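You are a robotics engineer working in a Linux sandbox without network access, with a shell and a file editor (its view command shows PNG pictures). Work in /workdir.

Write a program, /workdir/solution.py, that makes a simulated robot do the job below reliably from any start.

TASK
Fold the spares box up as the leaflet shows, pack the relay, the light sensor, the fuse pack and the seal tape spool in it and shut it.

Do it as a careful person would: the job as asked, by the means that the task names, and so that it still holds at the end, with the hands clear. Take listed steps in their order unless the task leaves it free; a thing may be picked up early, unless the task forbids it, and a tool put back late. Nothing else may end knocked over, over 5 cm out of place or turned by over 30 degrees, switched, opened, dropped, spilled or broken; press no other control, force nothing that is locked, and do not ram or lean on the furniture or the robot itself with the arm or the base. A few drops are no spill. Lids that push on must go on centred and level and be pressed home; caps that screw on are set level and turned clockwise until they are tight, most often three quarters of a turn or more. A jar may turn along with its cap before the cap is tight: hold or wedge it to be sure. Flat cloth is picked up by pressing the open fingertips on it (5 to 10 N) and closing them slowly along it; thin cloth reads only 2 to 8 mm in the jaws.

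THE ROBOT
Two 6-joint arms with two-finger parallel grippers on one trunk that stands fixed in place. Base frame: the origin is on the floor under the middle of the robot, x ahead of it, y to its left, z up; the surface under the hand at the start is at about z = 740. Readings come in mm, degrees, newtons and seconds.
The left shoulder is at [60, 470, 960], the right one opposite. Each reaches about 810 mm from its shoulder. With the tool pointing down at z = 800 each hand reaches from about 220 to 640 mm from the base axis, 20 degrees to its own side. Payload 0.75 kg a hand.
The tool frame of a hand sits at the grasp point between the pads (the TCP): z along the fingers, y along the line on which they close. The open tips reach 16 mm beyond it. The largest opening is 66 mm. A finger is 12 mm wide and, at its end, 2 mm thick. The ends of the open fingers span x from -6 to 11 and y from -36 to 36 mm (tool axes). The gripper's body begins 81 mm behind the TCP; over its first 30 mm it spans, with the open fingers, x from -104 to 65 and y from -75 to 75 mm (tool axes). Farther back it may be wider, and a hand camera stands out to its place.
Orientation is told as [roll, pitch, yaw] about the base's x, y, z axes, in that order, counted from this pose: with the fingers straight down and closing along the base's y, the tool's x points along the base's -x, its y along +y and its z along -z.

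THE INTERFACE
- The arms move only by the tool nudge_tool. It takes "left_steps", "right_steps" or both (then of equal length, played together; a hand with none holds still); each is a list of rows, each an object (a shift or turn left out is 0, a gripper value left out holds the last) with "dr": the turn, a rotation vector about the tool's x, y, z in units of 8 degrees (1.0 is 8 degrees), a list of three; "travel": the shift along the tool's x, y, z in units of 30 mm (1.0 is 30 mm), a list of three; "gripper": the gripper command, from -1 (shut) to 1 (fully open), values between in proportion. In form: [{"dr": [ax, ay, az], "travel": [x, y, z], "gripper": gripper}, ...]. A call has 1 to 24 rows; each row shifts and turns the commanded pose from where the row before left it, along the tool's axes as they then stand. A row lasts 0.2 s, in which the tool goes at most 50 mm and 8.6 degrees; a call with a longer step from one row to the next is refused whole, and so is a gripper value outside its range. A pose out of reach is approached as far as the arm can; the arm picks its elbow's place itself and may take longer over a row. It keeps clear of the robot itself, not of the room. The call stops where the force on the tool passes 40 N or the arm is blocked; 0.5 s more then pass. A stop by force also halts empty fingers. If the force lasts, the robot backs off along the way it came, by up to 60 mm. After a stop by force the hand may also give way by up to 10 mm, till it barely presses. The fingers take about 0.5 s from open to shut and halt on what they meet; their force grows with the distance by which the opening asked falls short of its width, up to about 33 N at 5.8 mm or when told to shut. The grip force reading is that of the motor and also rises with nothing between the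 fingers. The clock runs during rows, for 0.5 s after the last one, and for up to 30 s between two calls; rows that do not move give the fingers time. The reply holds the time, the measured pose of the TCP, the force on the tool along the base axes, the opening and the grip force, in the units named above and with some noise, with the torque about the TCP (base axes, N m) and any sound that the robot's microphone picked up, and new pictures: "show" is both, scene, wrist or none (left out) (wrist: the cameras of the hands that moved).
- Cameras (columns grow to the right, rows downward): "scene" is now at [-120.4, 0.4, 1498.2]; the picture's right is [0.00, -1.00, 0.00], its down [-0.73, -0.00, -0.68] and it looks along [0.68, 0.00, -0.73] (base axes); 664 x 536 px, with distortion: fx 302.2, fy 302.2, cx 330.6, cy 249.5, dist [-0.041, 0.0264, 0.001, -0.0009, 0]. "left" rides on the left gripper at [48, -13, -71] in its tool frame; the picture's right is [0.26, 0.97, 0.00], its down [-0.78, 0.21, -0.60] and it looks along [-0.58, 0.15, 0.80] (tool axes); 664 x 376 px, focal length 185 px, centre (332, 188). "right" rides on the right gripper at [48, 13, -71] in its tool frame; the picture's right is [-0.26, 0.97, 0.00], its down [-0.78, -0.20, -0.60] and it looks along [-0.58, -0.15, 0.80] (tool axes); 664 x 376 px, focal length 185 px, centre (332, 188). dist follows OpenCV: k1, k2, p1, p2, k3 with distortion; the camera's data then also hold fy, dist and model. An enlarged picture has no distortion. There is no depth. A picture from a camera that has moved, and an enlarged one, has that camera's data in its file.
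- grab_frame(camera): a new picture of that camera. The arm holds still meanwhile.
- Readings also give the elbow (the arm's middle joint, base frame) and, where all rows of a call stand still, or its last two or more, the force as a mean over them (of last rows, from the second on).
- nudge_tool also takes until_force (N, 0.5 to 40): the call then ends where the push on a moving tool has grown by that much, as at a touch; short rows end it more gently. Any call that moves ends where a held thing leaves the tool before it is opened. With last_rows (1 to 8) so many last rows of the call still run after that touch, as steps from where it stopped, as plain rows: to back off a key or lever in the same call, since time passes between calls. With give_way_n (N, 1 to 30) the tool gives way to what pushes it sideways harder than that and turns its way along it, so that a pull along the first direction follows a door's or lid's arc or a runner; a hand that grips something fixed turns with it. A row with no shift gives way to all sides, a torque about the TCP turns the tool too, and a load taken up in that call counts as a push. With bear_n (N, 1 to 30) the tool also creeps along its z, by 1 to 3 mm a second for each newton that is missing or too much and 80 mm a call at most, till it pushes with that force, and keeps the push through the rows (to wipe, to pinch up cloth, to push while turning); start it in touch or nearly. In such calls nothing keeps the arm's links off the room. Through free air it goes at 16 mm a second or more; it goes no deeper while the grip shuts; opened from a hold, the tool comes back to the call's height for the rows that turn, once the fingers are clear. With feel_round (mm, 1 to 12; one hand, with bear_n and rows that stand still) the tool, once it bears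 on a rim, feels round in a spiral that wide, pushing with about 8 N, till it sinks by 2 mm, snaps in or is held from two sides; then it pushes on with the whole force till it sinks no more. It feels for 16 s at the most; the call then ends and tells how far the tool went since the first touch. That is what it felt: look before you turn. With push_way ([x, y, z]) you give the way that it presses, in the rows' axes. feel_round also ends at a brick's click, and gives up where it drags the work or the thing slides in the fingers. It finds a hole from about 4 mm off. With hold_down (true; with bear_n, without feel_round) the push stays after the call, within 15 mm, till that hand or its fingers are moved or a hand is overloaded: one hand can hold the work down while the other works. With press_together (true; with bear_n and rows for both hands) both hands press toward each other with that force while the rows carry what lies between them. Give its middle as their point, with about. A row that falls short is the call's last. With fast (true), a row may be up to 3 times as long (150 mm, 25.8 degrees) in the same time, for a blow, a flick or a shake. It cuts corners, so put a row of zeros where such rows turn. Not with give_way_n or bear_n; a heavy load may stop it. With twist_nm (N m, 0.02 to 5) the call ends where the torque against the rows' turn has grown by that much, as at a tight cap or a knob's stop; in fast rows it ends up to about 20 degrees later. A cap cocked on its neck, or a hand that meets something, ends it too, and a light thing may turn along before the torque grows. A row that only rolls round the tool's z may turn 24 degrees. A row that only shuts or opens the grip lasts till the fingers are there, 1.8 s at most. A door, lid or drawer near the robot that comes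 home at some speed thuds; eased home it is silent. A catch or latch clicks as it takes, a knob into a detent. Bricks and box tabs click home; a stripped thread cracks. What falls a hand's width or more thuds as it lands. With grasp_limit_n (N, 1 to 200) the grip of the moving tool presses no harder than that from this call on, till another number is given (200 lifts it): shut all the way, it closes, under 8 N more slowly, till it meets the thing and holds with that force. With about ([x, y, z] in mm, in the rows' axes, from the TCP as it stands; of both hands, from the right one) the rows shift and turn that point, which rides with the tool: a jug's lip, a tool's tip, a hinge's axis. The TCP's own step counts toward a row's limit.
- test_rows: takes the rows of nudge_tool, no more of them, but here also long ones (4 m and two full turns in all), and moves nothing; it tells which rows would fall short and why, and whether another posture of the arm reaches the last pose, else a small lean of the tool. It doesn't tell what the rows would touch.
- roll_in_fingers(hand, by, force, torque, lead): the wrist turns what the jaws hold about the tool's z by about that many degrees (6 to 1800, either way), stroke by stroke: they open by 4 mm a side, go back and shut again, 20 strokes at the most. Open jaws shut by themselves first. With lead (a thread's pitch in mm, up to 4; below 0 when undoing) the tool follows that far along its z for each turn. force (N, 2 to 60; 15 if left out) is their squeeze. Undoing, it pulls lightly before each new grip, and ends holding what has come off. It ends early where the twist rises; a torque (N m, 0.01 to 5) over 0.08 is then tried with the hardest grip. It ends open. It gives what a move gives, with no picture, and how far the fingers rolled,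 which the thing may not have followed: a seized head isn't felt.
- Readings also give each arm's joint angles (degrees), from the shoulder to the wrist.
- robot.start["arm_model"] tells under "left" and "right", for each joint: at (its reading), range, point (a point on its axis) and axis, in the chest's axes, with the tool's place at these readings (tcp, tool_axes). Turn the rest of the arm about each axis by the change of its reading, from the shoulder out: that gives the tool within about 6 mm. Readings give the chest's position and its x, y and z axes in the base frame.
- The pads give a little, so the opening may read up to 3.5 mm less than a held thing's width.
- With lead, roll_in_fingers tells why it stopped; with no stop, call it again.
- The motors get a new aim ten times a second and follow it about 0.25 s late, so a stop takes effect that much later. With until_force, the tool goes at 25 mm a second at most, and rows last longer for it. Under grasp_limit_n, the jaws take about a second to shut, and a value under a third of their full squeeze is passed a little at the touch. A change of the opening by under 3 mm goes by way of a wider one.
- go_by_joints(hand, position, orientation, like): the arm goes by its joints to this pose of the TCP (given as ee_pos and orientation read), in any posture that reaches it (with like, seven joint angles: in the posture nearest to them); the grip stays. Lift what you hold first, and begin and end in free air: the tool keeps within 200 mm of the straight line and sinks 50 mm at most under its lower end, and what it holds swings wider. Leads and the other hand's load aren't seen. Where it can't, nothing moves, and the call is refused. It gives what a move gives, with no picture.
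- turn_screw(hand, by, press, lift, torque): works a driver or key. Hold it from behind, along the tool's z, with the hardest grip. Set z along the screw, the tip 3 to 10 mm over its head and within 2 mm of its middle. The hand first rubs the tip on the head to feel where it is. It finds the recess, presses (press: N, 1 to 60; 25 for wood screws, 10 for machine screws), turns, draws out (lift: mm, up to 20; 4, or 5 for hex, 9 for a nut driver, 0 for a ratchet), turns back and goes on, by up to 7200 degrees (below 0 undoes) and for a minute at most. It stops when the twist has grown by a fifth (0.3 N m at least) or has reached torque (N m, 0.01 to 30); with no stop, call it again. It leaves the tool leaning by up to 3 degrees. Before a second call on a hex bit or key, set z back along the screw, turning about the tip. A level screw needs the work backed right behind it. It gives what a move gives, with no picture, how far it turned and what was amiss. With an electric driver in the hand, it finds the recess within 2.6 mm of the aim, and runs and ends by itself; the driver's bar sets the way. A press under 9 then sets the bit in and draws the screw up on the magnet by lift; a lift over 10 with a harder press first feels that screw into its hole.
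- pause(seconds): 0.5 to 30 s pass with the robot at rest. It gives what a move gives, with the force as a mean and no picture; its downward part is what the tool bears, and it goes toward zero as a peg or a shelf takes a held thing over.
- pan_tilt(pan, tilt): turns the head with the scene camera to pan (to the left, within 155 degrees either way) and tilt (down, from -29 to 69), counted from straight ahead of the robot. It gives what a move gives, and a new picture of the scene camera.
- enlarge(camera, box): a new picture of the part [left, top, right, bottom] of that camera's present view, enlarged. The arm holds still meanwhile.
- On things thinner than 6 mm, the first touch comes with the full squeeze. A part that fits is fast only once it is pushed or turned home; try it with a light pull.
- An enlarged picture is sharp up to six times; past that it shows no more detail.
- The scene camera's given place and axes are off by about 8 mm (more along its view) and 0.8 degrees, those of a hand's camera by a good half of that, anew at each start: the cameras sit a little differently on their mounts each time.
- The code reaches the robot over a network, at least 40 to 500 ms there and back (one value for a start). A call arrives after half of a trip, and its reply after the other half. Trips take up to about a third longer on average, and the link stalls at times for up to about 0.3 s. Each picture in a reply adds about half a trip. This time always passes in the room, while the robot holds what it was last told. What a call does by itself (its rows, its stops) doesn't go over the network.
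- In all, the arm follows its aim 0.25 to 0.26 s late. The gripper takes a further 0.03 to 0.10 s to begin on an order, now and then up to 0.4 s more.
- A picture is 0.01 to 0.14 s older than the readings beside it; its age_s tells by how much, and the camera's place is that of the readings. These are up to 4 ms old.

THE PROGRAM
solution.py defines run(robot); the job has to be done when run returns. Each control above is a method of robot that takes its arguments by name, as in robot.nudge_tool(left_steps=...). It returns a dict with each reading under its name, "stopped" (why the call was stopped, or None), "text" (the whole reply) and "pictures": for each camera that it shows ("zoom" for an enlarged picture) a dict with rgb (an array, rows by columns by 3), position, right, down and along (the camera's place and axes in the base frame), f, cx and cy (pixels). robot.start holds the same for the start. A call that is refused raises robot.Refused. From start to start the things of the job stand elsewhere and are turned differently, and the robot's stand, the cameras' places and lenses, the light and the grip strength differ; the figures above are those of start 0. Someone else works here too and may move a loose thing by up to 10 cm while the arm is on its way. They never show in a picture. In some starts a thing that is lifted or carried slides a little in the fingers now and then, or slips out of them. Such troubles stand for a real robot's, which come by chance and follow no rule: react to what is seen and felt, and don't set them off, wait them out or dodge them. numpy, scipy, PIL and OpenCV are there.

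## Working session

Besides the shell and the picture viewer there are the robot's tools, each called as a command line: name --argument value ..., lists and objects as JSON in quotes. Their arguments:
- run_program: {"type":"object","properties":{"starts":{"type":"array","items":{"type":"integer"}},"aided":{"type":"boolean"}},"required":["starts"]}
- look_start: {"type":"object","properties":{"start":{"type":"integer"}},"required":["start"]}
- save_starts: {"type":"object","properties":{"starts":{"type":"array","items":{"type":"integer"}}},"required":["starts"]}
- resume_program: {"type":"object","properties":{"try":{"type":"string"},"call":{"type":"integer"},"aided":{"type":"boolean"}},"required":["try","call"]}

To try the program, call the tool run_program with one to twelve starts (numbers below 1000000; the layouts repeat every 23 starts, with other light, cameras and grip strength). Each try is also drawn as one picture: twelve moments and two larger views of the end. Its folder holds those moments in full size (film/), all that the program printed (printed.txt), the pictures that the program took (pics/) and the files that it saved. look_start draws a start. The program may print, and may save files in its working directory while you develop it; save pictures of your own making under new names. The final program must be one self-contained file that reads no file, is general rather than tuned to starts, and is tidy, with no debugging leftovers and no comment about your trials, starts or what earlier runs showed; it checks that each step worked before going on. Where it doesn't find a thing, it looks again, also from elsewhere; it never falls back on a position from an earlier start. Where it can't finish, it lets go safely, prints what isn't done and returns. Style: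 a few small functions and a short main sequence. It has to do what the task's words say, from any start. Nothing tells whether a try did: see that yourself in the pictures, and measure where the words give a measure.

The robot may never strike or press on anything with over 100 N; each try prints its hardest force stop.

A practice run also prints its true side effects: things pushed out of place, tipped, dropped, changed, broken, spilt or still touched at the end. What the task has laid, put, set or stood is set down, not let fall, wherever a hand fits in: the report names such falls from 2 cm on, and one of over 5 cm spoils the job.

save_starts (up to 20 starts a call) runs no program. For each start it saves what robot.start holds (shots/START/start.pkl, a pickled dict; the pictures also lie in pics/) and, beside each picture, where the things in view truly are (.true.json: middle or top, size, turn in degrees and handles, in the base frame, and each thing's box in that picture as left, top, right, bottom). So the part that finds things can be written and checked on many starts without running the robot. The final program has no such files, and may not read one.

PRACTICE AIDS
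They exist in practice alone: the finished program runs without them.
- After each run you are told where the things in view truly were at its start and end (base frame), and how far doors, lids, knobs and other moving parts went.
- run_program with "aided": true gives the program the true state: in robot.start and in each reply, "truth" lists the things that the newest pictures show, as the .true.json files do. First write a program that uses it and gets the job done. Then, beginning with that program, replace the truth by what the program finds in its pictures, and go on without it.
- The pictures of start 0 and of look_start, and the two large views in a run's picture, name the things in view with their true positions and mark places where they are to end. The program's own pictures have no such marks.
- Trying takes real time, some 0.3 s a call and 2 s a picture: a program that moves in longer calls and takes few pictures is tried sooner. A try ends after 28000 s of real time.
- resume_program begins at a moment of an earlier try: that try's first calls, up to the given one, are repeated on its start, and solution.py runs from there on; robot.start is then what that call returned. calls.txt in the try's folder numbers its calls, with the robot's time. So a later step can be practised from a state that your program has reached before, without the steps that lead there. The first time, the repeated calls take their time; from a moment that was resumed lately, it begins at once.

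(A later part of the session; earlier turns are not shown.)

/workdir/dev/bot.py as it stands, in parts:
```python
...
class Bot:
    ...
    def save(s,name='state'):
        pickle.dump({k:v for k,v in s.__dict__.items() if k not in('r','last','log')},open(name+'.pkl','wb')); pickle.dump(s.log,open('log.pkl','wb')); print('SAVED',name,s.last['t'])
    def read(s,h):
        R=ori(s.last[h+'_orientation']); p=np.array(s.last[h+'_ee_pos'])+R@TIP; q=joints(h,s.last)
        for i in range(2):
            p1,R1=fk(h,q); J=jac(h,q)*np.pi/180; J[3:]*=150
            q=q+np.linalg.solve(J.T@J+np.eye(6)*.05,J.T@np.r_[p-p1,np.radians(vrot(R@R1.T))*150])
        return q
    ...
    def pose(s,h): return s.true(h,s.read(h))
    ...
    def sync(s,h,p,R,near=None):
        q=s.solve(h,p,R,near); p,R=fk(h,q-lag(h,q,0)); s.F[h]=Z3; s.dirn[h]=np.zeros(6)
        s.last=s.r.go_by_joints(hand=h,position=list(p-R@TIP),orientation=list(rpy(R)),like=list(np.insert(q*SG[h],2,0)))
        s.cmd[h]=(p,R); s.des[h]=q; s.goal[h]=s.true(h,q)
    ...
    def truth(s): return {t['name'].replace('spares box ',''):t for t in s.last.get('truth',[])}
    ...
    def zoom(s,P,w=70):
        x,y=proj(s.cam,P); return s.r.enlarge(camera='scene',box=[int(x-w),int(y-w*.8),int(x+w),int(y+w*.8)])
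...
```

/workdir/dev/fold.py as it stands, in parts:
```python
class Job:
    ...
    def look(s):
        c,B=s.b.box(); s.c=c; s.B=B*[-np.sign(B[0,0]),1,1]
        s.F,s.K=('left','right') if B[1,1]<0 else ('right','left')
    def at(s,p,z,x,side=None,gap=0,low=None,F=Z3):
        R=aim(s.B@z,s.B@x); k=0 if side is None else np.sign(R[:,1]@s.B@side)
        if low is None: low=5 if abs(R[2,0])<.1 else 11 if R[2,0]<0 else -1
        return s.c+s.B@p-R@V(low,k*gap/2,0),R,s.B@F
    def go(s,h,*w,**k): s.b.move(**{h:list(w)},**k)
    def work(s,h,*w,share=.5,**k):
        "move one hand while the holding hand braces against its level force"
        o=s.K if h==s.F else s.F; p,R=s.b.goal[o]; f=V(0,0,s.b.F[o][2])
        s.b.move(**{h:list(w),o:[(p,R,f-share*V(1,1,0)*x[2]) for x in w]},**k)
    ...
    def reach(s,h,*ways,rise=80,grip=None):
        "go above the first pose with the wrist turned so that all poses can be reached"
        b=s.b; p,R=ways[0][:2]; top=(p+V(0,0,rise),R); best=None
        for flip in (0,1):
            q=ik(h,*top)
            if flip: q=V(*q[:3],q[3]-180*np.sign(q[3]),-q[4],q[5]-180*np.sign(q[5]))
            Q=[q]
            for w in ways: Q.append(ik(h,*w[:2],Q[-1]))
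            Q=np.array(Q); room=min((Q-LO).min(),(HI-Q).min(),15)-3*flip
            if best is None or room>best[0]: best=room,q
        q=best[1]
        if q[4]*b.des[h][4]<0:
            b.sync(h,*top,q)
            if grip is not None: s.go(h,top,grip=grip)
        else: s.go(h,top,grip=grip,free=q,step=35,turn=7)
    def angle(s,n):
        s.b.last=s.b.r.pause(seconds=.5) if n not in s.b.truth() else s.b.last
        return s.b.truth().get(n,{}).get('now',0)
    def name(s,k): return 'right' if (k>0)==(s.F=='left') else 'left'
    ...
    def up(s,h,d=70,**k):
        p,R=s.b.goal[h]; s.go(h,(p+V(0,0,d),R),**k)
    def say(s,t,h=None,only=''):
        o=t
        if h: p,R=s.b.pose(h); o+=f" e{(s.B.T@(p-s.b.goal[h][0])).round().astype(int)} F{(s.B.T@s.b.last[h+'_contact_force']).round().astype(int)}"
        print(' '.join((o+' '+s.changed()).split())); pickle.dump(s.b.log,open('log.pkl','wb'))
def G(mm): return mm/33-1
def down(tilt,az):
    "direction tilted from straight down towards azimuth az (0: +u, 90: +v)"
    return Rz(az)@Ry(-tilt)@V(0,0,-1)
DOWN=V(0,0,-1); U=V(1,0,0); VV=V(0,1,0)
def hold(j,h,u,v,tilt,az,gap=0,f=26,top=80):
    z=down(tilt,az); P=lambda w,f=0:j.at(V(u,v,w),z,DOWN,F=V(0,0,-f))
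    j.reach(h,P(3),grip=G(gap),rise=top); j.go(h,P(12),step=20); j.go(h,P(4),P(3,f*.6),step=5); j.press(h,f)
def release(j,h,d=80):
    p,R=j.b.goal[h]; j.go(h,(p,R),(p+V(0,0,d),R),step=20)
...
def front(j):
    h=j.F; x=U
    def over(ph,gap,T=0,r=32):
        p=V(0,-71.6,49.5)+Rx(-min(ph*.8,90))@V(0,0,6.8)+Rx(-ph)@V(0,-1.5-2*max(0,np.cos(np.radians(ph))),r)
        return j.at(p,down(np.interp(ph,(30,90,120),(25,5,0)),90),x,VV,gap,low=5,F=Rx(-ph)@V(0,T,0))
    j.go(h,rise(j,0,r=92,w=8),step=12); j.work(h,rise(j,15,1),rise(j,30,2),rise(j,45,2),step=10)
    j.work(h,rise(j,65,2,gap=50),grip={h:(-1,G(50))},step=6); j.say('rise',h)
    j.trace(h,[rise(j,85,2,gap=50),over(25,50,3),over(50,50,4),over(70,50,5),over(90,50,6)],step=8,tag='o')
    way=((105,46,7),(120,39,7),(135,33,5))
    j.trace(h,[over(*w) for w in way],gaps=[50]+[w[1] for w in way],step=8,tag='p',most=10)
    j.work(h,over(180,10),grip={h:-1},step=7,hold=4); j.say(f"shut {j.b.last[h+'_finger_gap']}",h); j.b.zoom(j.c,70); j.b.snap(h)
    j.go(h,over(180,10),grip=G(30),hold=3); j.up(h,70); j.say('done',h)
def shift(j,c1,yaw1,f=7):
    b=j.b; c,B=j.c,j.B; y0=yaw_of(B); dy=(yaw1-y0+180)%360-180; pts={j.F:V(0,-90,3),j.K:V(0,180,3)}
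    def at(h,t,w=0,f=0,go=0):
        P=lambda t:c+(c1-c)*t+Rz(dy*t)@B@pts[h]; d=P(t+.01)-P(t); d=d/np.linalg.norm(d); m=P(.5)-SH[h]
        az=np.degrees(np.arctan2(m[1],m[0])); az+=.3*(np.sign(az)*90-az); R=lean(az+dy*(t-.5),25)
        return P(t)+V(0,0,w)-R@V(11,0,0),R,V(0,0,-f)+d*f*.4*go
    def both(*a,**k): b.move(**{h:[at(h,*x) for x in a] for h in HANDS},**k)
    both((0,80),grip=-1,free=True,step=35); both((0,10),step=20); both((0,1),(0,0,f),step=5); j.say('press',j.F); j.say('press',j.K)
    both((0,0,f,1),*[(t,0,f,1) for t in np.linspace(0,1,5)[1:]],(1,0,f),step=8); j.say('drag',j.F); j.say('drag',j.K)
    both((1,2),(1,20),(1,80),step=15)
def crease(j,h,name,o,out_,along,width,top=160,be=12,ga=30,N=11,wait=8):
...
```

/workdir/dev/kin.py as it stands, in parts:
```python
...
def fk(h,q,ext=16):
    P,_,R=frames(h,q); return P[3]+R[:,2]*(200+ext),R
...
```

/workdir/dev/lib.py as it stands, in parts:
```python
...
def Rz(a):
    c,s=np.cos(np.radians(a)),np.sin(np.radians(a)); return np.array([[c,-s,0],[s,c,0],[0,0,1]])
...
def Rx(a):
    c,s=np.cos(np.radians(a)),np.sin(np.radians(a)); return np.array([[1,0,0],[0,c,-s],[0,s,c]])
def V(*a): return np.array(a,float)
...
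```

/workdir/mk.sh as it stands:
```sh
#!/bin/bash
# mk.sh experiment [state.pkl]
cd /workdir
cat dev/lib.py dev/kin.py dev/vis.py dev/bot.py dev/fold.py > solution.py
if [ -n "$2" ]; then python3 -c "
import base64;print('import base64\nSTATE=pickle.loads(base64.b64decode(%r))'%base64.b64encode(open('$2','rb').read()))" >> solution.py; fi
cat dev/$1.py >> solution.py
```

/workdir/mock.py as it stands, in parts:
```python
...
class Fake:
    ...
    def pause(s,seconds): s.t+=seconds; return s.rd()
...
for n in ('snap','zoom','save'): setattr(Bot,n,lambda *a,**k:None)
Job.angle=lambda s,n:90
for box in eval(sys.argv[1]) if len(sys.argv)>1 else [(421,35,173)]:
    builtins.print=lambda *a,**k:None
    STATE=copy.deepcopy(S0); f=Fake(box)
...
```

```bash
cd /workdir; cat >> dev/fold.py <<'E'
def carry(j,c1,dyaw):
    h=j.F; P=lambda w:j.at(V(0,-68.2,w),DOWN,U,low=5)
    j.reach(h,P(25),grip=G(44),rise=60); j.go(h,P(25),step=12); j.go(h,P(25),grip=-1,hold=3); j.go(h,P(28))
    j.c=c1; j.B=Rz(dyaw)@j.B; j.go(h,P(28),P(24),step=12); j.go(h,P(24),grip=G(44),hold=3); j.up(h,70); j.say('carried',h); j.look()
E
cat > dev/e20.py <<'E'
def run(robot):
    b=Bot(robot,STATE); j=Job(b); h=j.F
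    release(j,j.K,110); j.go(j.K,j.at(V(0,200,170),down(25,-90),DOWN),free=True,step=35)
    P=lambda w,f=0:j.at(V(0,-66,w),down(10,90),DOWN,F=V(0,0,-f))
    j.reach(h,P(53),grip=-1,rise=30); j.go(h,P(56),step=10)
    for f in (5,12,20): j.go(h,P(52,f),hold=2); j.say('top',h)
    b.last=robot.pause(seconds=5); release(j,h,60); j.say('off'); b.zoom(j.c,50); b.save('home')
    carry(j,V(400,150,740),2)
    j.go(h,j.at(V(0,100,130),down(40,90),DOWN),step=30,free=True); hold(j,h,0,160,40,90,top=60); j.look(); b.save('lidheld')
    for s in (1,-1): crease(j,j.K,j.name(s)+' lid wing',V(82*s,205,0),U*s,-VV,40,ga=38,top=155); j.look()
    b.zoom(j.c+j.B@V(0,100,0),90); b.save()
E
python3 - <<'E'
s=open('/workdir/mock.py').read()
s=s.replace("Job.angle=lambda s,n:90","Job.angle=lambda s,n:90\n_look=Job.look\nJob.look=lambda s:None if hasattr(s,'c') else _look(s)")
open('/workdir/mock.py','w').write(s)
E
./mk.sh e20 locked.pkl; python3 mock.py "[(415,27,178)]"
```

```text
WARN pry right platform [ 223.6 -113.1 834.8] | j.go(h,edge(0,out=6,w=10),step=20); j.go
WARN work right platform [ 223.5 -113. 838.6] | s.b.move(**{h:list(w),o:[(p,R,f-share*V(
WARN crease hands ((4.0), ((11), (2))) | j.reach(h,pad(0,out=5),pad(top),grip=1);
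ok (415, 27, 178) 143
```

```bash
cd /workdir; sed -i 's/V(400,150,740)/V(420,150,740)/; s/hold(j,h,0,160,40,90,top=60)/hold(j,h,0,150,42,90,top=60)/' dev/e20.py; ./mk.sh e20 locked.pkl; python3 mock.py "[(415,27,178)]"
```

```text
WARN crease right far 606.0 | j.reach(h,pad(0,out=5),pad(top),grip=1);
WARN work right far 602.0 | s.b.move(**{h:list(w),o:[(p,R,f-share*V(
ok (415, 27, 178) 143
```

resume_program --try "043_start19" --call 212 --aided true

```text
start 19: the program crashed; ended at 454 s after 47 calls; force stops 0; side effects: kit box lid is still touched; picture: runs/044_start19/film.png
truly, at the start (base frame, mm): spares box middle [421.0, 35.0, 741.0], turned 173.0 degrees; relay middle [395.0, 363.0, 750.0], turned -28.0 degrees; spares box inside top [421.0, 33.0, 743.0], turned 173.0 degrees; light sensor middle [548.0, 375.0, 749.0], turned -155.0 degrees; fuse pack middle [286.0, -350.0, 749.0], turned 38.0 degrees; seal tape spool middle [447.0, -420.0, 748.0], turned -107.0 degrees; spares box right front ear middle [323.0, 144.0, 741.0], turned to -0.0 degrees (shut 90.0, open 0.0); spares box wall top middle [436.0, 157.0, 741.0], turned to -0.0 degrees (shut 90.0, open 0.0); spares box inner wall middle [439.0, 184.0, 741.0], turned to 0.0 degrees (shut 90.0, open 0.0); spares box front wall middle [433.0, 130.0, 741.0], turned to -0.0 degrees (shut 90.0, open 0.0); spares box right side middle [311.0, 48.0, 741.0], turned to 0.0 degrees (shut 90.0, open 0.0); spares box left front ear middle [543.0, 118.0, 741.0], turned to -0.0 degrees (shut 90.0, open 0.0); spares box left side middle [531.0, 22.0, 741.0], turned to 0.0 degrees (shut 90.0, open 0.0); spares box right back ear middle [300.0, -47.0, 741.0], turned to 0.0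 degrees (shut 90.0, open 0.0); spares box back wall middle [410.0, -60.0, 741.0], turned to -0.0 degrees (shut 90.0, open 0.0); spares box right lid wing middle [299.0, -141.0, 741.0], turned to 0.0 degrees (shut 90.0, open 0.0)
truly, at the end (base frame, mm): spares box middle [411.0, 128.0, 742.0], turned 180.0 degrees; relay middle [395.0, 363.0, 750.0], turned -28.0 degrees; spares box inside top [411.0, 126.0, 743.0], turned 180.0 degrees; fuse pack middle [286.0, -350.0, 749.0], turned 38.0 degrees; seal tape spool middle [447.0, -420.0, 748.0], turned -107.0 degrees; spares box lid middle [410.0, -59.0, 741.0], turned to 0.1 degrees (shut 90.0, open 0.0); spares box back wall middle [410.0, 32.0, 741.0], turned to -0.1 degrees (shut 90.0, open 0.0); spares box right lid wing middle [310.0, -61.0, 742.0], turned to 0.3 degrees (shut 90.0, open 0.0); spares box right back ear middle [351.0, 65.0, 765.0], turned to 100.0 degrees (shut 90.0, open 0.0); spares box left back ear middle [470.0, 63.0, 765.0], turned to 98.1 degrees (shut 90.0, open 0.0); spares box left lid wing middle [510.0, -62.0, 742.0], turned to 0.3 degrees (shut 90.0, open 0.0); spares box lid flap middle [409.0, -145.0, 742.0], turned to 0.1 degrees (shut 90.0, open 0.0); spares box right side middle [325.0, 128.0, 766.0], turned to 90.7 degrees (shut 90.0, open 0.0); spares box left side middle [497.0, 127.0, 766.0], turned to 90.4 degrees (shut 90.0, open 0.0); spares box right front ear middle [354.0, 195.0, 765.0], turned to 92.2 degrees (shut 90.0, open 0.0); spares box left front ear middle [469.0, 194.0, 765.0], turned to 92.9 degrees (shut 90.0, open 0.0)
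truly, parts that move: spares box right front ear turns from 90 (shut) to 0 (open) degrees: -0 at the start, -0 to 109 on the way, 92.2 at the end; spares box wall top turns from 90 (shut) to 0 (open) degrees: -0 at the start, -0.2 to 94.2 on the way, 51.7 at the end; spares box inner wall turns from 90 (shut) to 0 (open) degrees: 0 at the start, -0.1 to 99.8 on the way, 54.4 at the end; spares box front wall turns from 90 (shut) to 0 (open) degrees: -0 at the start, -0 to 91.3 on the way, 17.2 at the end; spares box right side turns from 90 (shut) to 0 (open) degrees: 0 at the start, 0 to 90.7 on the way, 90.7 at the end; spares box left front ear turns from 90 (shut) to 0 (open) degrees: -0 at the start, -0 to 99 on the way, 92.9 at the end; spares box left side turns from 90 (shut) to 0 (open) degrees: 0 at the start, 0 to 90.5 on the way, 90.4 at the end; spares box right back ear turns from 90 (shut) to 0 (open) degrees: 0 at the start, 0 to 100.7 on the way, 100 at the end
top e[2 4 1] F[0 0 1] box [415, 33] 178 fw:47 iw:57 lbe:98 lfe:89 ls:90 rbe:100 rfe:89 rs:90 wt:53
top e[ 6 0 -9] F[0 1 5] box [412, 38] 178 fw:44 iw:64 wt:60
top e[ 6 0 -9] F[ 0 0 18] lfe:90 rfe:90
off iw:55 lfe:95 rfe:94 rs:91 wt:52
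SAVED home 383.1
carried e[0 6 9] F[0 0 0] box [411, 128] 180 fw:17 iw:54 lfe:93 rfe:92
SAVED lidheld 411.4
lift e[-52 0 48] F[-1 -1 -1]
off e[-13 -14 37] F[-2 -2 -2]
lift e[-56 4 48] F[-1 0 0]
off e[-14 -15 38] F[-2 -1 -1]
lift e[-60 6 49] F[-1 0 -2]
off e[-14 -15 37] F[-1 -2 -2]
lift e[-64 9 48] F[ 0 1 -2]
off e[-15 -14 36] F[-2 -1 -1]
Traceback (most recent call last):
  File "solution.py", line 389, in run
    for s in (1,-1): crease(j,j.K,j.name(s)+' lid wing',V(82*s,205,0),U*s,-VV,40,ga=38,top=155); j.look()
                     ~~~~~~^^^^^^^^^^^^^^^^^^^^^^^^^^^^^^^^^^^^^^^^^^^^^^^^^^^^^^^^^^^^^^^^^^^^
  File "solution.py", line 368, in crease
    j.reach(h,pad(0,out=5),pad(top),grip=1); pry(j,h,pad,N,20,5,lambda:j.angle(name)>1.5); j.go(h,pad(0,out=5,w=1.5),step=5)
                                             ~~~^^^^^^^^^^^^^^^^^^^^^^^^^^^^^^^^^^^^^^^^^
  File "solution.py", line 306, in pry
    raise Exception('edge does not lift')
Exception: edge does not lift
```

View /workdir/runs/044_start19/film.png

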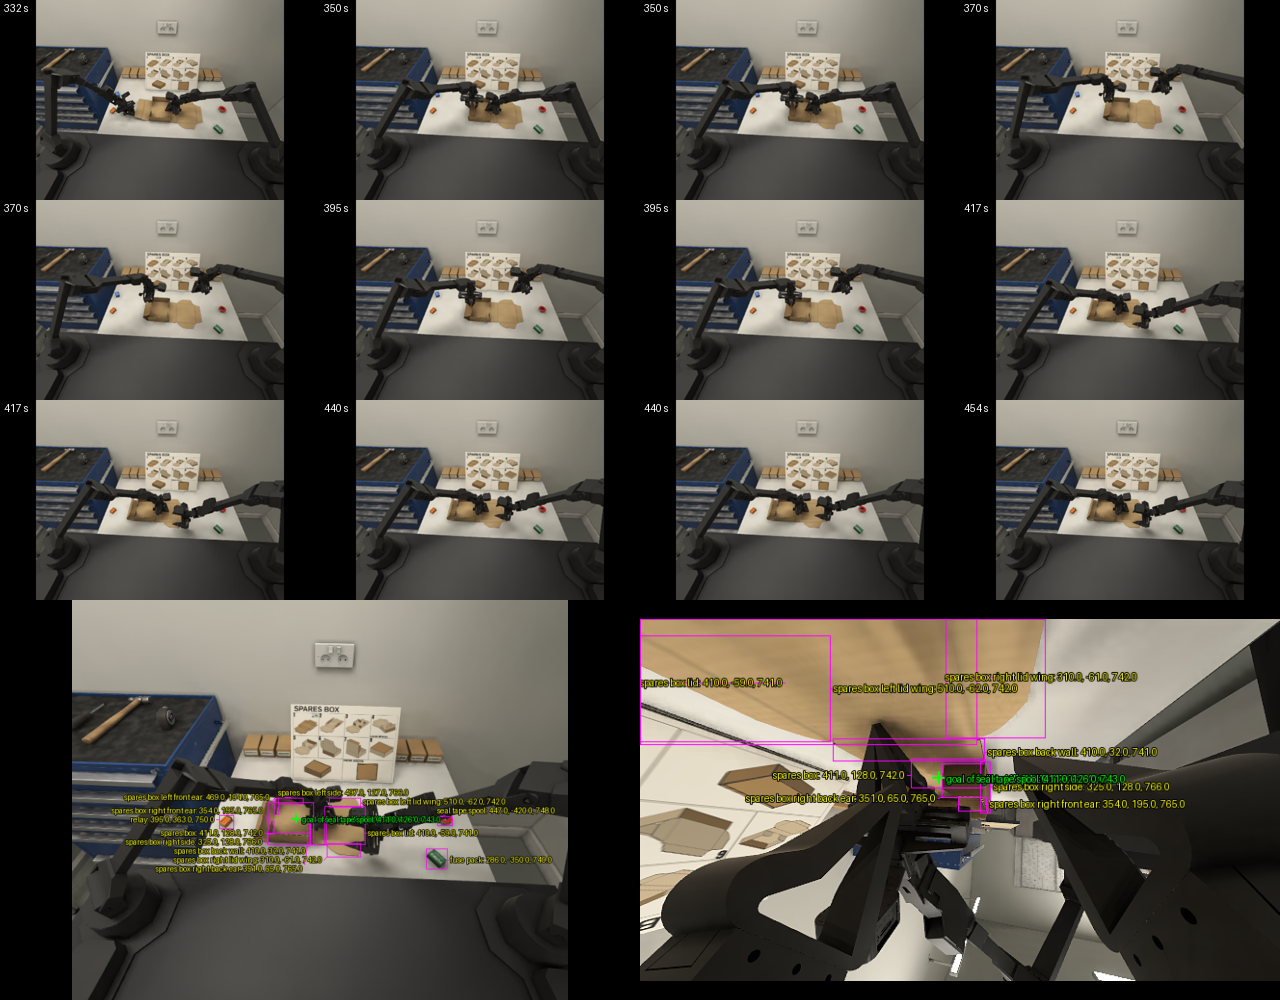

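```bash
cd /workdir; sed -n '196,222p' runs/044_start19/calls.txt | tr '\n' ';'; echo; sed -n '196,212p' runs/043_start19/calls.txt | tr '\n' ';'; ls runs/044_start19/film runs/044_start19/pics
```

```text
196 347.1 s nudge_tool;197 348.4 s nudge_tool;198 349.7 s nudge_tool;199 349.9 s grab_frame;200 350.1 s enlarge;201 352.1 s nudge_tool;202 352.2 s grab_frame;203 352.6 s enlarge;204 355.2 s nudge_tool;205 355.3 s grab_frame;206 355.5 s enlarge;207 357.6 s nudge_tool;208 357.8 s grab_frame;209 358.0 s enlarge;210 360.4 s nudge_tool;211 361.6 s nudge_tool;212 361.9 s enlarge;213 364.5 s nudge_tool;214 366.4 s nudge_tool;215 369.9 s nudge_tool;216 371.2 s nudge_tool;217 372.5 s nudge_tool;218 373.9 s nudge_tool;219 375.4 s nudge_tool;220 381.0 s pause;221 383.1 s nudge_tool;222 383.2 s enlarge;
196 346.4 s nudge_tool;197 347.4 s nudge_tool;198 348.7 s nudge_tool;199 348.8 s grab_frame;200 349.0 s enlarge;201 351.0 s nudge_tool;202 351.1 s grab_frame;203 351.5 s enlarge;204 353.4 s nudge_tool;205 353.6 s grab_frame;206 353.8 s enlarge;207 355.9 s nudge_tool;208 356.1 s grab_frame;209 356.3 s enlarge;210 358.2 s nudge_tool;211 359.5 s nudge_tool;212 359.8 s enlarge;runs/044_start19/film:
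00_332s.png
01_350s.png
02_350s.png
03_370s.png
04_370s.png
05_395s.png
06_395s.png
07_417s.png
08_417s.png
09_440s.png
10_440s.png
11_454s.png

runs/044_start19/pics:
259_zoom.json
259_zoom.png
270_zoom.json
270_zoom.png
```

```bash
cd /workdir; cat > an9.py <<'E'
import sys,glob
exec(open('dev/lib.py').read()); exec(open('dev/kin.py').read())
run=glob.glob('runs/'+sys.argv[1]+'*')[0]; L=pickle.load(open(run+'/log.pkl','rb'))
for l in [l for l in L if l['h']==sys.argv[2]][eval('slice(%s)'%sys.argv[3])]:
    print(l['q'],l['cmd']-l['q'] if l['cmd'] is not None else None,fk(l['h'],l['q'])[0])
E
python3 an9.py 044 right 0,8; grep -v nudge runs/044_start19/calls.txt | tail -8
```

```text
[ 42.   30.5  86.9  54.8  37.6 -84.5] [ 0.3  1.9 -0.4 -2.6 -0.   1.9] [424.5   2.7 904.5]
[ 31.2  11.4  99.8  29.2  52.5 -71.7] [ 1.   2.2 -0.5 -3.8  0.9  2.9] [ 415.  -156.9  946.6]
[  50.6   14.5  120.7   80.2   15.2 -118.2] [ 0.4  3.5  0.5 -4.2 -0.1  3.9] [324.6 -60.5 868.1]
[  50.6   26.1  120.8  119.8   17.1 -159.1] [ 0.4  3.4 -0.  -2.5 -0.2  2.1] [327.1 -57.4 796.4]
[  50.7   28.2  120.2  123.3   18.1 -162.9] [-0.   3.2  0.2 -2.2 -0.5  1.8] [327.  -54.7 785.1]
[  46.1   28.   118.7  120.6   17.9 -159.4] [-0.1  2.9  0.1 -1.9 -1.   1.3] [365.5 -70.6 793.5]
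[  46.    27.1  118.6  120.4   17.7 -158.9] [-0.1  1.8  0.3 -2.6 -1.2  1.7] [367.8 -69.2 801.1]
[  45.3   25.4  118.4  115.6   16.8 -154.1] [-0.   1.8  0.1 -3.  -1.1  2.1] [373.7 -72.1 812.2]
203 352.6 s enlarge
205 355.3 s grab_frame
206 355.5 s enlarge
208 357.8 s grab_frame
209 358.0 s enlarge
212 361.9 s enlarge
220 381.0 s pause
222 383.2 s enlarge
```

```bash
cd /workdir; python3 - <<'E'
s=open('dev/fold.py').read()
a=s.index("    j.work(h,over(180,10),grip={h:-1}"); b=s.index("def shift(")
s=s[:a]+'''    P=lambda w,f=0,v=-68.2:j.at(V(0,v,w),DOWN,U,low=5,F=V(0,0,-f))
    j.work(h,P(14,3,-62),step=5); j.work(h,P(10,6),grip={h:-1},step=5,hold=4); j.say(f"shut {j.b.last[h+'_finger_gap']}",h)
'''+s[b:]
open('dev/fold.py','w').write(s)
E
cat > dev/e19.py <<'E'
def run(robot):
    b=Bot(robot,STATE); j=Job(b); h=j.F; front(j)
    def A(t):
        T=b.truth(); print(t,b.last[h+'_finger_gap'],[T.get(n,{}).get('now',0) for n in ('front wall','wall top','inner wall','left front ear','right front ear')],(j.B.T@(b.pose(h)[0]-j.c)))
    P=lambda w,f=0,v=-68.2,u=0,t=0:j.at(V(u,v,w),down(t,90),U,low=5,F=V(0,0,-f))
    A('shut'); j.go(h,P(6,3),grip=G(24),hold=3); A('open'); j.go(h,P(6,3),grip=-1,hold=3); A('shut2')
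    j.go(h,P(6,3,t=-8),hold=2); A('t-8'); j.go(h,P(6,3,t=8),hold=2); A('t8'); j.go(h,P(6,3,-70)); j.go(h,P(6),grip=G(24),hold=3); A('open')
    j.go(h,P(6,u=20),grip=G(24)); j.go(h,P(6,3,u=20),grip=-1,hold=3); A('shut20');  j.go(h,P(6,u=20),grip=G(24),hold=3); A('open')
    j.go(h,P(70,v=-72)); j.go(h,P(60,v=-67),grip=-1,hold=2)
    for f in (5,12,20): j.go(h,P(52,f,-66.5),hold=2); A('top')
    release(j,h,60); A('off'); b.zoom(j.c+j.B@V(0,-60,20),30); b.save('home')
E
./mk.sh e19 raised.pkl; python3 mock.py "[(415,27,178)]"
```

```text
ok (415, 27, 178) 48
```

resume_program --try "042_start19" --call 186 --aided true

```text
start 19: the program ran to its end; ended at 373 s after 29 calls; force stops 0; side effects: kit box is still touched; picture: runs/045_start19/film.png
truly, at the start (base frame, mm): spares box middle [421.0, 35.0, 741.0], turned 173.0 degrees; relay middle [395.0, 363.0, 750.0], turned -28.0 degrees; spares box inside top [421.0, 33.0, 743.0], turned 173.0 degrees; light sensor middle [548.0, 375.0, 749.0], turned -155.0 degrees; fuse pack middle [286.0, -350.0, 749.0], turned 38.0 degrees; seal tape spool middle [447.0, -420.0, 748.0], turned -107.0 degrees; spares box right front ear middle [323.0, 144.0, 741.0], turned to -0.0 degrees (shut 90.0, open 0.0); spares box wall top middle [436.0, 157.0, 741.0], turned to -0.0 degrees (shut 90.0, open 0.0); spares box inner wall middle [439.0, 184.0, 741.0], turned to 0.0 degrees (shut 90.0, open 0.0); spares box front wall middle [433.0, 130.0, 741.0], turned to -0.0 degrees (shut 90.0, open 0.0); spares box right side middle [311.0, 48.0, 741.0], turned to 0.0 degrees (shut 90.0, open 0.0); spares box left front ear middle [543.0, 118.0, 741.0], turned to -0.0 degrees (shut 90.0, open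 0.0); spares box left side middle [531.0, 22.0, 741.0], turned to 0.0 degrees (shut 90.0, open 0.0); spares box right back ear middle [300.0, -47.0, 741.0], turned to 0.0 degrees (shut 90.0, open 0.0); spares box back wall middle [410.0, -60.0, 741.0], turned to -0.0 degrees (shut 90.0, open 0.0); spares box right lid wing middle [299.0, -141.0, 741.0], turned to 0.0 degrees (shut 90.0, open 0.0)
truly, at the end (base frame, mm): spares box middle [416.0, 27.0, 741.0], turned 178.0 degrees; relay middle [395.0, 363.0, 750.0], turned -28.0 degrees; spares box inside top [415.0, 25.0, 743.0], turned 178.0 degrees; light sensor middle [548.0, 375.0, 749.0], turned -155.0 degrees; fuse pack middle [286.0, -350.0, 749.0], turned 38.0 degrees; seal tape spool middle [447.0, -420.0, 748.0], turned -107.0 degrees; spares box back wall middle [412.0, -69.0, 741.0], turned to 0.2 degrees (shut 90.0, open 0.0); spares box left back ear middle [473.0, -39.0, 766.0], turned to 98.7 degrees (shut 90.0, open 0.0); spares box right back ear middle [353.0, -34.0, 766.0], turned to 100.6 degrees (shut 90.0, open 0.0); spares box wall top middle [418.0, 96.0, 789.0], turned to 92.6 degrees (shut 90.0, open 0.0); spares box left side middle [502.0, 24.0, 766.0], turned to 89.6 degrees (shut 90.0, open 0.0); spares box right side middle [329.0, 31.0, 766.0], turned to 89.6 degrees (shut 90.0, open 0.0); spares box inner wall middle [418.0, 92.0, 766.0], turned to 86.6 degrees (shut 90.0, open 0.0); spares box front wall middle [418.0, 99.0, 766.0], turned to 89.4 degrees (shut 90.0, open 0.0); spares box left front ear middle [476.0, 93.0, 766.0], turned to 89.6 degrees (shut 90.0, open 0.0); spares box right front ear middle [361.0, 98.0, 766.0], turned to 89.6 degrees (shut 90.0, open 0.0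)
truly, parts that move: spares box right front ear turns from 90 (shut) to 0 (open) degrees: -0 at the start, -0 to 108.7 on the way, 89.6 at the end; spares box wall top turns from 90 (shut) to 0 (open) degrees: -0 at the start, -0.2 to 97.4 on the way, 92.6 at the end; spares box inner wall turns from 90 (shut) to 0 (open) degrees: 0 at the start, -0.1 to 110.3 on the way, 86.6 at the end; spares box front wall turns from 90 (shut) to 0 (open) degrees: -0 at the start, -0 to 91.3 on the way, 89.4 at the end; spares box right side turns from 90 (shut) to 0 (open) degrees: 0 at the start, 0 to 90.4 on the way, 89.6 at the end; spares box left front ear turns from 90 (shut) to 0 (open) degrees: -0 at the start, -0 to 98.9 on the way, 89.6 at the end; spares box left side turns from 90 (shut) to 0 (open) degrees: 0 at the start, 0 to 90 on the way, 89.6 at the end; spares box right back ear turns from 90 (shut) to 0 (open) degrees: 0 at the start, 0 to 100.7 on the way, 100.6 at the end
rise e[-1 3 2] F[-1 -1 -2] box [415, 26] 178 fw:64 iw:6 lbe:99 lfe:97 ls:83 rbe:101 rfe:97 rs:90 wt:7
o0 ff[0 2 0] e[1 2 2] F[ 2 -3 1] fw:82
o1 ff[ 0 2 -2] e[ 1 -1 -2] F[ 3 -5 2] box [415, 27] 178 fw:91 iw:11 rfe:105 wt:13
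o2 ff[ 0 3 -3] e[ 1 -1 -2] F[ 3 -7 3] iw:13 lfe:98 rfe:109 wt:37
o3 ff[-1 2 -4] e[ 1 -1 -3] F[ 3 -5 4] lfe:99 wt:59
o4 ff[-1 1 -5] e[ 0 -2 0] F[ 3 -3 8] iw:34 lfe:98 ls:84 rfe:107 wt:58
p0 ff[ 0 -2 -7] e[ 0 -6 -8] F[1 0 3] fw:90 iw:42 lfe:94 ls:88 rfe:96 wt:80
p1 ff[ 0 -3 -4] e[-1 -6 -4] F[ 3 -1 4] fw:87 lfe:89 ls:89 rfe:91 wt:89
p2 ff[ 0 -2 -1] e[-1 -2 1] F[-1 2 3] fw:88 lfe:90 ls:90 rfe:90 wt:94
shut 8.2 e[ 1 -2 1] F[-1 0 6] fw:90 iw:110 wt:70
shut 8.2 [90.0, 69.8, 110.3, 89.6, 89.6] [ -4.  -70.3  11.2]
open 23.8 [89.8, 69.6, 108.8, 89.6, 89.6] [ -2.4 -71.9   3.6]
shut2 8.2 [90.0, 70.6, 109.5, 89.6, 89.6] [ -2.4 -70.2   3.8]
t-8 9.5 [90.6, 71.1, 109.0, 90.0, 90.0] [ -3.  -71.1   3.9]
t8 9.6 [89.8, 71.0, 109.0, 89.6, 89.6] [ -2.7 -69.5   3.1]
open 24.4 [89.6, 74.5, 104.4, 89.6, 89.6] [ -5.5 -68.2   5.7]
shut20 8.1 [89.9, 76.4, 103.9, 89.6, 89.6] [ 16.7 -70.8   5.2]
open 24.2 [89.6, 76.1, 102.8, 89.6, 89.6] [ 16.5 -70.3   5.6]
  NOTE heard: click, click
top 0.0 [89.5, 81.1, 97.9, 89.6, 89.6] [ -5.5 -68.   52.4]
top 0.0 [90.5, 89.6, 89.6, 90.0, 90.1] [ -5.6 -66.9  51.6]
top 0.0 [90.5, 92.3, 86.8, 90.0, 90.1] [ -5.7 -67.   51.5]
off 0.0 [89.4, 92.6, 86.6, 89.6, 89.6] [ -5.3 -66.6 112.2]
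SAVED home 372.6
```

```bash
cd /workdir; cp runs/045_start19/home.pkl .; tail -2 runs/045_start19/calls.txt; python3 - <<'E'
s=open('dev/fold.py').read()
s=s.replace("""        else: s.go(h,top,grip=grip,free=q,step=35,turn=7)
""","""        else:
            s.go(h,top,grip=grip,free=q,step=35,turn=7)
            if np.linalg.norm(b.pose(h)[0]-top[0])>7: print('resync',h,b.pose(h)[0]-top[0]); b.sync(h,*top,q)
""")
open('dev/fold.py','w').write(s)
E
cat > dev/e20.py <<'E'
def run(robot):
    b=Bot(robot,STATE); j=Job(b); h=j.F; j.say('start')
    if j.angle('front wall')<85: return
    release(j,j.K,110); j.reach(j.K,j.at(V(0,200,90),down(25,-90),DOWN))
    carry(j,V(420,150,740),2)
    j.go(h,j.at(V(0,100,130),down(40,90),DOWN),step=30,free=True); hold(j,h,0,150,42,90,top=60); j.look(); b.save('lidheld')
    for s in (1,-1): crease(j,j.K,j.name(s)+' lid wing',V(82*s,205,0),U*s,-VV,40,ga=38,top=155); j.look()
    b.zoom(j.c+j.B@V(0,100,0),90); b.save()
E
./mk.sh e20 home.pkl; python3 mock.py "[(415,27,178)]"
```

```text
214 372.6 s nudge_tool
215 372.7 s enlarge
WARN crease right far 606.0 | j.reach(h,pad(0,out=5),pad(top),grip=1);
WARN work right far 602.0 | s.b.move(**{h:list(w),o:[(p,R,f-share*V(
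ok (415, 27, 178) 122
```

resume_program --try "045_start19" --call 215 --aided true

```text
start 19: the program ran to its end; ended at 472 s after 57 calls; force stops 0; side effects: kit box lid is still touched; picture: runs/046_start19/film.png
truly, at the start (base frame, mm): spares box middle [421.0, 35.0, 741.0], turned 173.0 degrees; relay middle [395.0, 363.0, 750.0], turned -28.0 degrees; spares box inside top [421.0, 33.0, 743.0], turned 173.0 degrees; light sensor middle [548.0, 375.0, 749.0], turned -155.0 degrees; fuse pack middle [286.0, -350.0, 749.0], turned 38.0 degrees; seal tape spool middle [447.0, -420.0, 748.0], turned -107.0 degrees; spares box right front ear middle [323.0, 144.0, 741.0], turned to -0.0 degrees (shut 90.0, open 0.0); spares box wall top middle [436.0, 157.0, 741.0], turned to -0.0 degrees (shut 90.0, open 0.0); spares box inner wall middle [439.0, 184.0, 741.0], turned to 0.0 degrees (shut 90.0, open 0.0); spares box front wall middle [433.0, 130.0, 741.0], turned to -0.0 degrees (shut 90.0, open 0.0); spares box right side middle [311.0, 48.0, 741.0], turned to 0.0 degrees (shut 90.0, open 0.0); spares box left front ear middle [543.0, 118.0, 741.0], turned to -0.0 degrees (shut 90.0, open 0.0); spares box left side middle [531.0, 22.0, 741.0], turned to 0.0 degrees (shut 90.0, open 0.0); spares box right back ear middle [300.0, -47.0, 741.0], turned to 0.0 degrees (shut 90.0, open 0.0); spares box back wall middle [410.0, -60.0, 741.0], turned to -0.0 degrees (shut 90.0, open 0.0); spares box right lid wing middle [299.0, -141.0, 741.0], turned to 0.0 degrees (shut 90.0, open 0.0)
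truly, at the end (base frame, mm): spares box middle [417.0, 151.0, 742.0], turned 180.0 degrees; relay middle [395.0, 363.0, 750.0], turned -28.0 degrees; spares box inside top [417.0, 150.0, 743.0], turned 180.0 degrees; light sensor middle [548.0, 375.0, 749.0], turned -155.0 degrees; fuse pack middle [286.0, -350.0, 749.0], turned 38.0 degrees; seal tape spool middle [447.0, -420.0, 748.0], turned -107.0 degrees; spares box lid middle [416.0, -35.0, 741.0], turned to 0.1 degrees (shut 90.0, open 0.0); spares box back wall middle [417.0, 56.0, 741.0], turned to -0.1 degrees (shut 90.0, open 0.0); spares box right lid wing middle [336.0, -38.0, 759.0], turned to 93.5 degrees (shut 90.0, open 0.0); spares box left lid wing middle [495.0, -38.0, 759.0], turned to 100.4 degrees (shut 90.0, open 0.0); spares box right back ear middle [357.0, 88.0, 765.0], turned to 100.5 degrees (shut 90.0, open 0.0); spares box left back ear middle [477.0, 87.0, 766.0], turned to 98.5 degrees (shut 90.0, open 0.0); spares box lid flap middle [416.0, -121.0, 741.0], turned to 0.1 degrees (shut 90.0, open 0.0); spares box right side middle [331.0, 152.0, 766.0], turned to 90.4 degrees (shut 90.0, open 0.0); spares box left side middle [504.0, 151.0, 766.0], turned to 89.7 degrees (shut 90.0, open 0.0); spares box inner wall middle [418.0, 216.0, 766.0], turned to 86.9 degrees (shut 90.0, open 0.0)
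truly, parts that move: spares box right front ear turns from 90 (shut) to 0 (open) degrees: -0 at the start, -0 to 108.7 on the way, 89.6 at the end; spares box wall top turns from 90 (shut) to 0 (open) degrees: -0 at the start, -0.2 to 97.4 on the way, 92.3 at the end; spares box inner wall turns from 90 (shut) to 0 (open) degrees: 0 at the start, -0.1 to 110.3 on the way, 86.9 at the end; spares box front wall turns from 90 (shut) to 0 (open) degrees: -0 at the start, -0 to 91.3 on the way, 89.4 at the end; spares box right side turns from 90 (shut) to 0 (open) degrees: 0 at the start, 0 to 90.4 on the way, 90.4 at the end; spares box left front ear turns from 90 (shut) to 0 (open) degrees: -0 at the start, -0 to 98.9 on the way, 89.6 at the end; spares box left side turns from 90 (shut) to 0 (open) degrees: 0 at the start, 0 to 90 on the way, 89.7 at the end; spares box right back ear turns from 90 (shut) to 0 (open) degrees: 0 at the start, 0 to 100.7 on the way, 100.5 at the end
start box [415, 27] 178 fw:89 iw:85 lbe:99 lfe:90 ls:90 rbe:101 rfe:90 rs:90 wt:94
carried e[0 0 0] F[ 0 0 -1] box [416, 152] 179 iw:87 rbe:100 wt:92
SAVED lidheld 397.5
lift e[-6 2 0] F[14 5 -1] box [416, 152] 180 rlw:18
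off e[0 1 0] F[-2 -1 0] box [417, 152] -180 rlw:3
second e[-3 2 -2] F[ 7 1 -3] box [416, 152] -180 rlw:25
flat e[-3 1 -3] F[2 1 3] rlw:158
done e[ 0 -1 0] F[ 0 -1 -1] rlw:94
lift e[-1 2 -1] F[-16 1 -2] box [417, 152] -180 lbe:98 llw:16
off e[ 0 1 -1] F[4 3 1] box [417, 152] 180 llw:2
second e[-4 1 2] F[-11 -2 -3] box [417, 151] 180 llw:30
flat e[ 5 0 -5] F[-2 -2 2] iw:87 llw:168
done e[-1 0 -2] F[0 0 0] llw:100
SAVED state 471.9
```

```bash
cd /workdir; cp runs/046_start19/state.pkl wings.pkl; tail -1 runs/046_start19/calls.txt; cat >> dev/fold.py <<'E'
def swing(p,bw,lh=0):
    "a point of the lid, with the back wall and the lid turned up"
    H=V(0,71.6,1.5); L=V(0,48,0); return H+Rx(bw)@(L+Rx(lh)@(p-H-L))
def raise_lid(j):
    h=j.K; f=j.F; P=lambda w,F=0:j.at(V(0,-68.2,w),down(0,90),U,low=5,F=V(0,0,-F))
    j.reach(f,P(22),grip=G(44),rise=60); j.go(f,P(22),step=12); j.go(f,P(22),grip=-1,hold=3); j.go(f,P(22,10))
    W=lambda a:j.at(swing(V(82,195,22),a),Rx(a*.8)@down(35,-90),VV*-1,low=5)
    j.reach(h,W(0),grip=G(44),rise=60); j.go(h,W(0),step=12); j.go(h,W(0),grip=-1,hold=3); j.say(f"took {j.b.last[h+'_finger_gap']}",h)
    j.go(h,W(15),W(30),W(45),W(55),step=10,hold=5); j.say('lifted',h); j.go(h,W(40),W(30),step=10); j.go(h,W(30),grip=G(44),hold=3); j.up(h,80); j.say('left',h)
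def shut(j):
    h=j.K; f=j.F
    def push(bw,lh,r,T=0,out=0,t=40): return j.at(swing(V(0,119.6+r,-1.5-out),bw,lh),down(t,-90),DOWN,F=Rx(bw+lh)@V(0,0,T))
    j.go(h,push(25,0,185,out=-40),grip=-1,step=20); j.go(h,push(25,0,170,out=25),push(20,0,122,out=5),step=12)
    j.go(h,push(40,0,120,1),push(60,0,118,1),push(80,0,110,1),push(90,0,100,2),step=12); j.say('up',h)
    j.go(h,push(90,15,100,3),push(90,30,100,2),step=8); j.say('over',h); j.b.zoom(j.c+V(0,0,60),80)
    P=lambda w,v=-68.2,t=0:j.at(V(0,v,w),down(t,90),U,low=5)
    j.go(f,P(22),grip=G(44),hold=3); j.go(f,P(75),P(75,-110,20),step=20); j.go(f,P(75,-110,30),grip=-1); j.go(f,P(20,-85,35),P(20,-75,35),step=12); j.say('stop',f)
    for lh in (45,55,65,72,78,84,90): j.go(h,push(90,lh,100,2),step=5); j.say(f'l{lh}',h)
    j.go(h,push(90,90,100,8),hold=2); j.say('pressed',h); j.b.zoom(j.c+V(0,0,30),60)
    j.b.last=j.b.r.pause(seconds=5); release(j,h,90); j.up(f,100); j.say('free'); j.b.zoom(j.c+V(0,0,30),60)
E
cat > dev/e21.py <<'E'
def run(robot):
    b=Bot(robot,STATE); j=Job(b); h=j.F; j.say('start')
    if j.angle('left lid wing')<85: return
    release(j,h,20); hold(j,h,0,170,45,90,top=20); j.look()
    crease(j,j.K,'lid flap',V(0,252.7,0),VV,-U,39,ga=15,top=165); release(j,h,120); j.look(); b.save('flap')
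    raise_lid(j); b.save('lid'); shut(j); b.save()
E
./mk.sh e21 wings.pkl; python3 mock.py "[(417,151,180)]"
```

```text
272 472.0 s enlarge
WARN work hands ((7.0), ((11), (10))) | s.b.move(**{h:list(w),o:[(p,R,f-share*V(
WARN work hands ((-18.0), ((11), (10))) | s.b.move(**{h:list(w),o:[(p,R,f-share*V(
FAIL (417, 151, 180) Exception('right joint limit [ 47.4  32.3  74.3  19.5  70.3 176.6] [358.1 -49.5 894.8]') [('shut', 'j.go(h,push(25,0,185,out=-40),grip=-1,step=20); j.go(h,push(25,0,170,o')]
```

```bash
cd /workdir; sed -i 's/Rx(a\*.8)@down(35,-90),VV\*-1,low=5)/Rx(a*.8)@down(35,-90),VV,low=5)/' dev/fold.py; sed -i "s/hold(j,h,0,170,45,90,top=20)/hold(j,h,-25,150,45,90,top=20)/; s/V(0,252.7,0),VV,-U,39,ga=15/V(35,252.7,0),VV,-U,39,ga=22/" dev/e21.py; ./mk.sh e21 wings.pkl; python3 mock.py "[(417,151,180)]"
```

```text
FAIL (417, 151, 180) Exception('right out of reach [336.8  25.9 853.6]') [('raise_lid', "j.go(h,W(15),W(30),W(45),W(55),step=10,hold=5); j.say('lifted',h); j.g")]
```

```bash
cd /workdir; python3 - <<'E'
s=open('dev/fold.py').read()
s=s.replace("j.go(f,P(22),grip=-1,hold=3); j.go(f,P(22,10))\n","j.go(f,P(22),grip=-1,hold=3); j.go(f,P(25))\n    j.c=V(400,10,740); j.go(f,P(25),P(22),P(22,10),step=12); j.look()\n")
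open('dev/fold.py','w').write(s)
E
sed -i "s/release(j,h,120); j.look()/release(j,h,120); j.go(j.K,j.at(V(0,300,170),down(25,-90),DOWN),free=True,step=35); j.look()/" dev/e21.py;./mk.sh e21 wings.pkl; python3 mock.py "[(417,151,180)]"
```

```text
ok (417, 151, 180) 147
```

resume_program --try "046_start19" --call 272 --aided true

```text
start 19: the program ran to its end; ended at 601 s after 69 calls; force stops 0; side effects: none; picture: runs/047_start19/film.png
truly, at the start (base frame, mm): spares box middle [421.0, 35.0, 741.0], turned 173.0 degrees; relay middle [395.0, 363.0, 750.0], turned -28.0 degrees; spares box inside top [421.0, 33.0, 743.0], turned 173.0 degrees; light sensor middle [548.0, 375.0, 749.0], turned -155.0 degrees; fuse pack middle [286.0, -350.0, 749.0], turned 38.0 degrees; seal tape spool middle [447.0, -420.0, 748.0], turned -107.0 degrees; spares box right front ear middle [323.0, 144.0, 741.0], turned to -0.0 degrees (shut 90.0, open 0.0); spares box wall top middle [436.0, 157.0, 741.0], turned to -0.0 degrees (shut 90.0, open 0.0); spares box inner wall middle [439.0, 184.0, 741.0], turned to 0.0 degrees (shut 90.0, open 0.0); spares box front wall middle [433.0, 130.0, 741.0], turned to -0.0 degrees (shut 90.0, open 0.0); spares box right side middle [311.0, 48.0, 741.0], turned to 0.0 degrees (shut 90.0, open 0.0); spares box left front ear middle [543.0, 118.0, 741.0], turned to -0.0 degrees (shut 90.0, open 0.0); spares box left side middle [531.0, 22.0, 741.0], turned to 0.0 degrees (shut 90.0, open 0.0); spares box right back ear middle [300.0, -47.0, 741.0], turned to 0.0 degrees (shut 90.0, open 0.0); spares box back wall middle [410.0, -60.0, 741.0], turned to -0.0 degrees (shut 90.0, open 0.0); spares box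 right lid wing middle [299.0, -141.0, 741.0], turned to 0.0 degrees (shut 90.0, open 0.0)
truly, at the end (base frame, mm): spares box middle [400.0, 10.0, 741.0], turned 179.0 degrees; relay middle [395.0, 363.0, 750.0], turned -28.0 degrees; spares box inside top [400.0, 9.0, 743.0], turned 179.0 degrees; light sensor middle [548.0, 375.0, 749.0], turned -155.0 degrees; fuse pack middle [286.0, -350.0, 749.0], turned 38.0 degrees; seal tape spool middle [447.0, -420.0, 748.0], turned -107.0 degrees; spares box wall top middle [401.0, 79.0, 789.0], turned to 91.0 degrees (shut 90.0, open 0.0); spares box front wall middle [401.0, 82.0, 766.0], turned to 89.4 degrees (shut 90.0, open 0.0); spares box inner wall middle [401.0, 75.0, 766.0], turned to 88.1 degrees (shut 90.0, open 0.0); spares box left side middle [487.0, 9.0, 766.0], turned to 89.6 degrees (shut 90.0, open 0.0); spares box right side middle [314.0, 11.0, 766.0], turned to 90.3 degrees (shut 90.0, open 0.0); spares box left back ear middle [459.0, -55.0, 766.0], turned to 98.3 degrees (shut 90.0, open 0.0); spares box right back ear middle [340.0, -52.0, 765.0], turned to 100.3 degrees (shut 90.0, open 0.0); spares box back wall middle [399.0, -86.0, 741.0], turned to 0.0 degrees (shut 90.0, open 0.0); spares box lid middle [398.0, -176.0, 742.0], turned to 0.0 degrees (shut 90.0, open 0.0); spares box left lid wing middle [477.0, -180.0, 759.0], turned to 100.0 degrees (shut 90.0, open 0.0)
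truly, parts that move: spares box right front ear turns from 90 (shut) to 0 (open) degrees: -0 at the start, -0 to -0 on the way, -0 at the end; spares box wall top turns from 90 (shut) to 0 (open) degrees: -0 at the start, -0 to 93.9 on the way, 91 at the end; spares box inner wall turns from 90 (shut) to 0 (open) degrees: 0 at the start, 0 to 88.2 on the way, 88.1 at the end; spares box front wall turns from 90 (shut) to 0 (open) degrees: -0 at the start, -0 to 90.1 on the way, 89.4 at the end; spares box right side turns from 90 (shut) to 0 (open) degrees: 0 at the start, 0 to 90.4 on the way, 90.3 at the end; spares box left front ear turns from 90 (shut) to 0 (open) degrees: -0 at the start, -0 to -0 on the way, -0 at the end; spares box left side turns from 90 (shut) to 0 (open) degrees: 0 at the start, 0 to 89.7 on the way, 89.6 at the end; spares box right back ear turns from 90 (shut) to 0 (open) degrees: 0 at the start, 0 to 100.6 on the way, 100.3 at the end
start box [416, 151] -180 iw:87 lbe:98 llw:100 ls:90 rbe:100 rlw:1 rs:90
lift e[ 1 0 -2] F[ 1 16 -1] box [417, 151] 180 lf:16
off e[ 0 -1 0] F[-1 -2 -2]
lift e[ 0 -1 1] F[ 1 15 0] box [418, 151] 180 lf:20
off e[ 0 -1 0] F[-1 -2 -2] lf:5
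second e[-1 3 -1] F[ 0 9 -2] lf:28
flat e[ 2 0 -4] F[2 4 4] lf:172
done e[-1 0 0] F[ 1 1 -1] lf:103
SAVED flap 534.3
took 0.0 e[ 0 4 -3] F[1 1 2] box [400, 14] 179 fw:90 iw:88 wt:92
lifted e[-1 2 0] F[1 2 0] lbe:98
left e[-1 0 0] F[ 0 0 -1] lf:103
SAVED lid 561.1
up e[ 2 -3 2] F[2 2 1] llw:100
over e[ 3 -2 -1] F[2 2 0]
stop e[ 2 0 -1] F[ 2 -2 2] box [400, 13] 179 fw:89 wt:91
l45 e[ 2 -2 -2] F[2 2 1]
l55 e[ 2 0 -3] F[1 2 0]
l65 e[ 1 0 -4] F[2 2 1]
l72 e[-1 0 -4] F[3 2 1] box [400, 12] 179
l78 e[-1 1 -4] F[1 3 0]
l84 e[-1 2 -4] F[2 2 1]
l90 e[-1 2 -6] F[2 2 2]
pressed e[ 0 5 -16] F[0 0 1]
free box [400, 10] 179
SAVED state 600.3
```

```bash
cd /workdir; python3 - <<'E'
s=open('dev/e21.py').read()
s=s.replace("    release(j,h,20); hold(j,h,-25","    crease(j,j.K,j.name(1)+' lid wing',V(82,205,0),U,-VV,40,ga=38,top=162); j.look()\n    release(j,h,20); hold(j,h,-25")
open('dev/e21.py','w').write(s)
E
./mk.sh e21 wings.pkl; python3 mock.py "[(417,151,180)]"
```

```text
ok (417, 151, 180) 191
```

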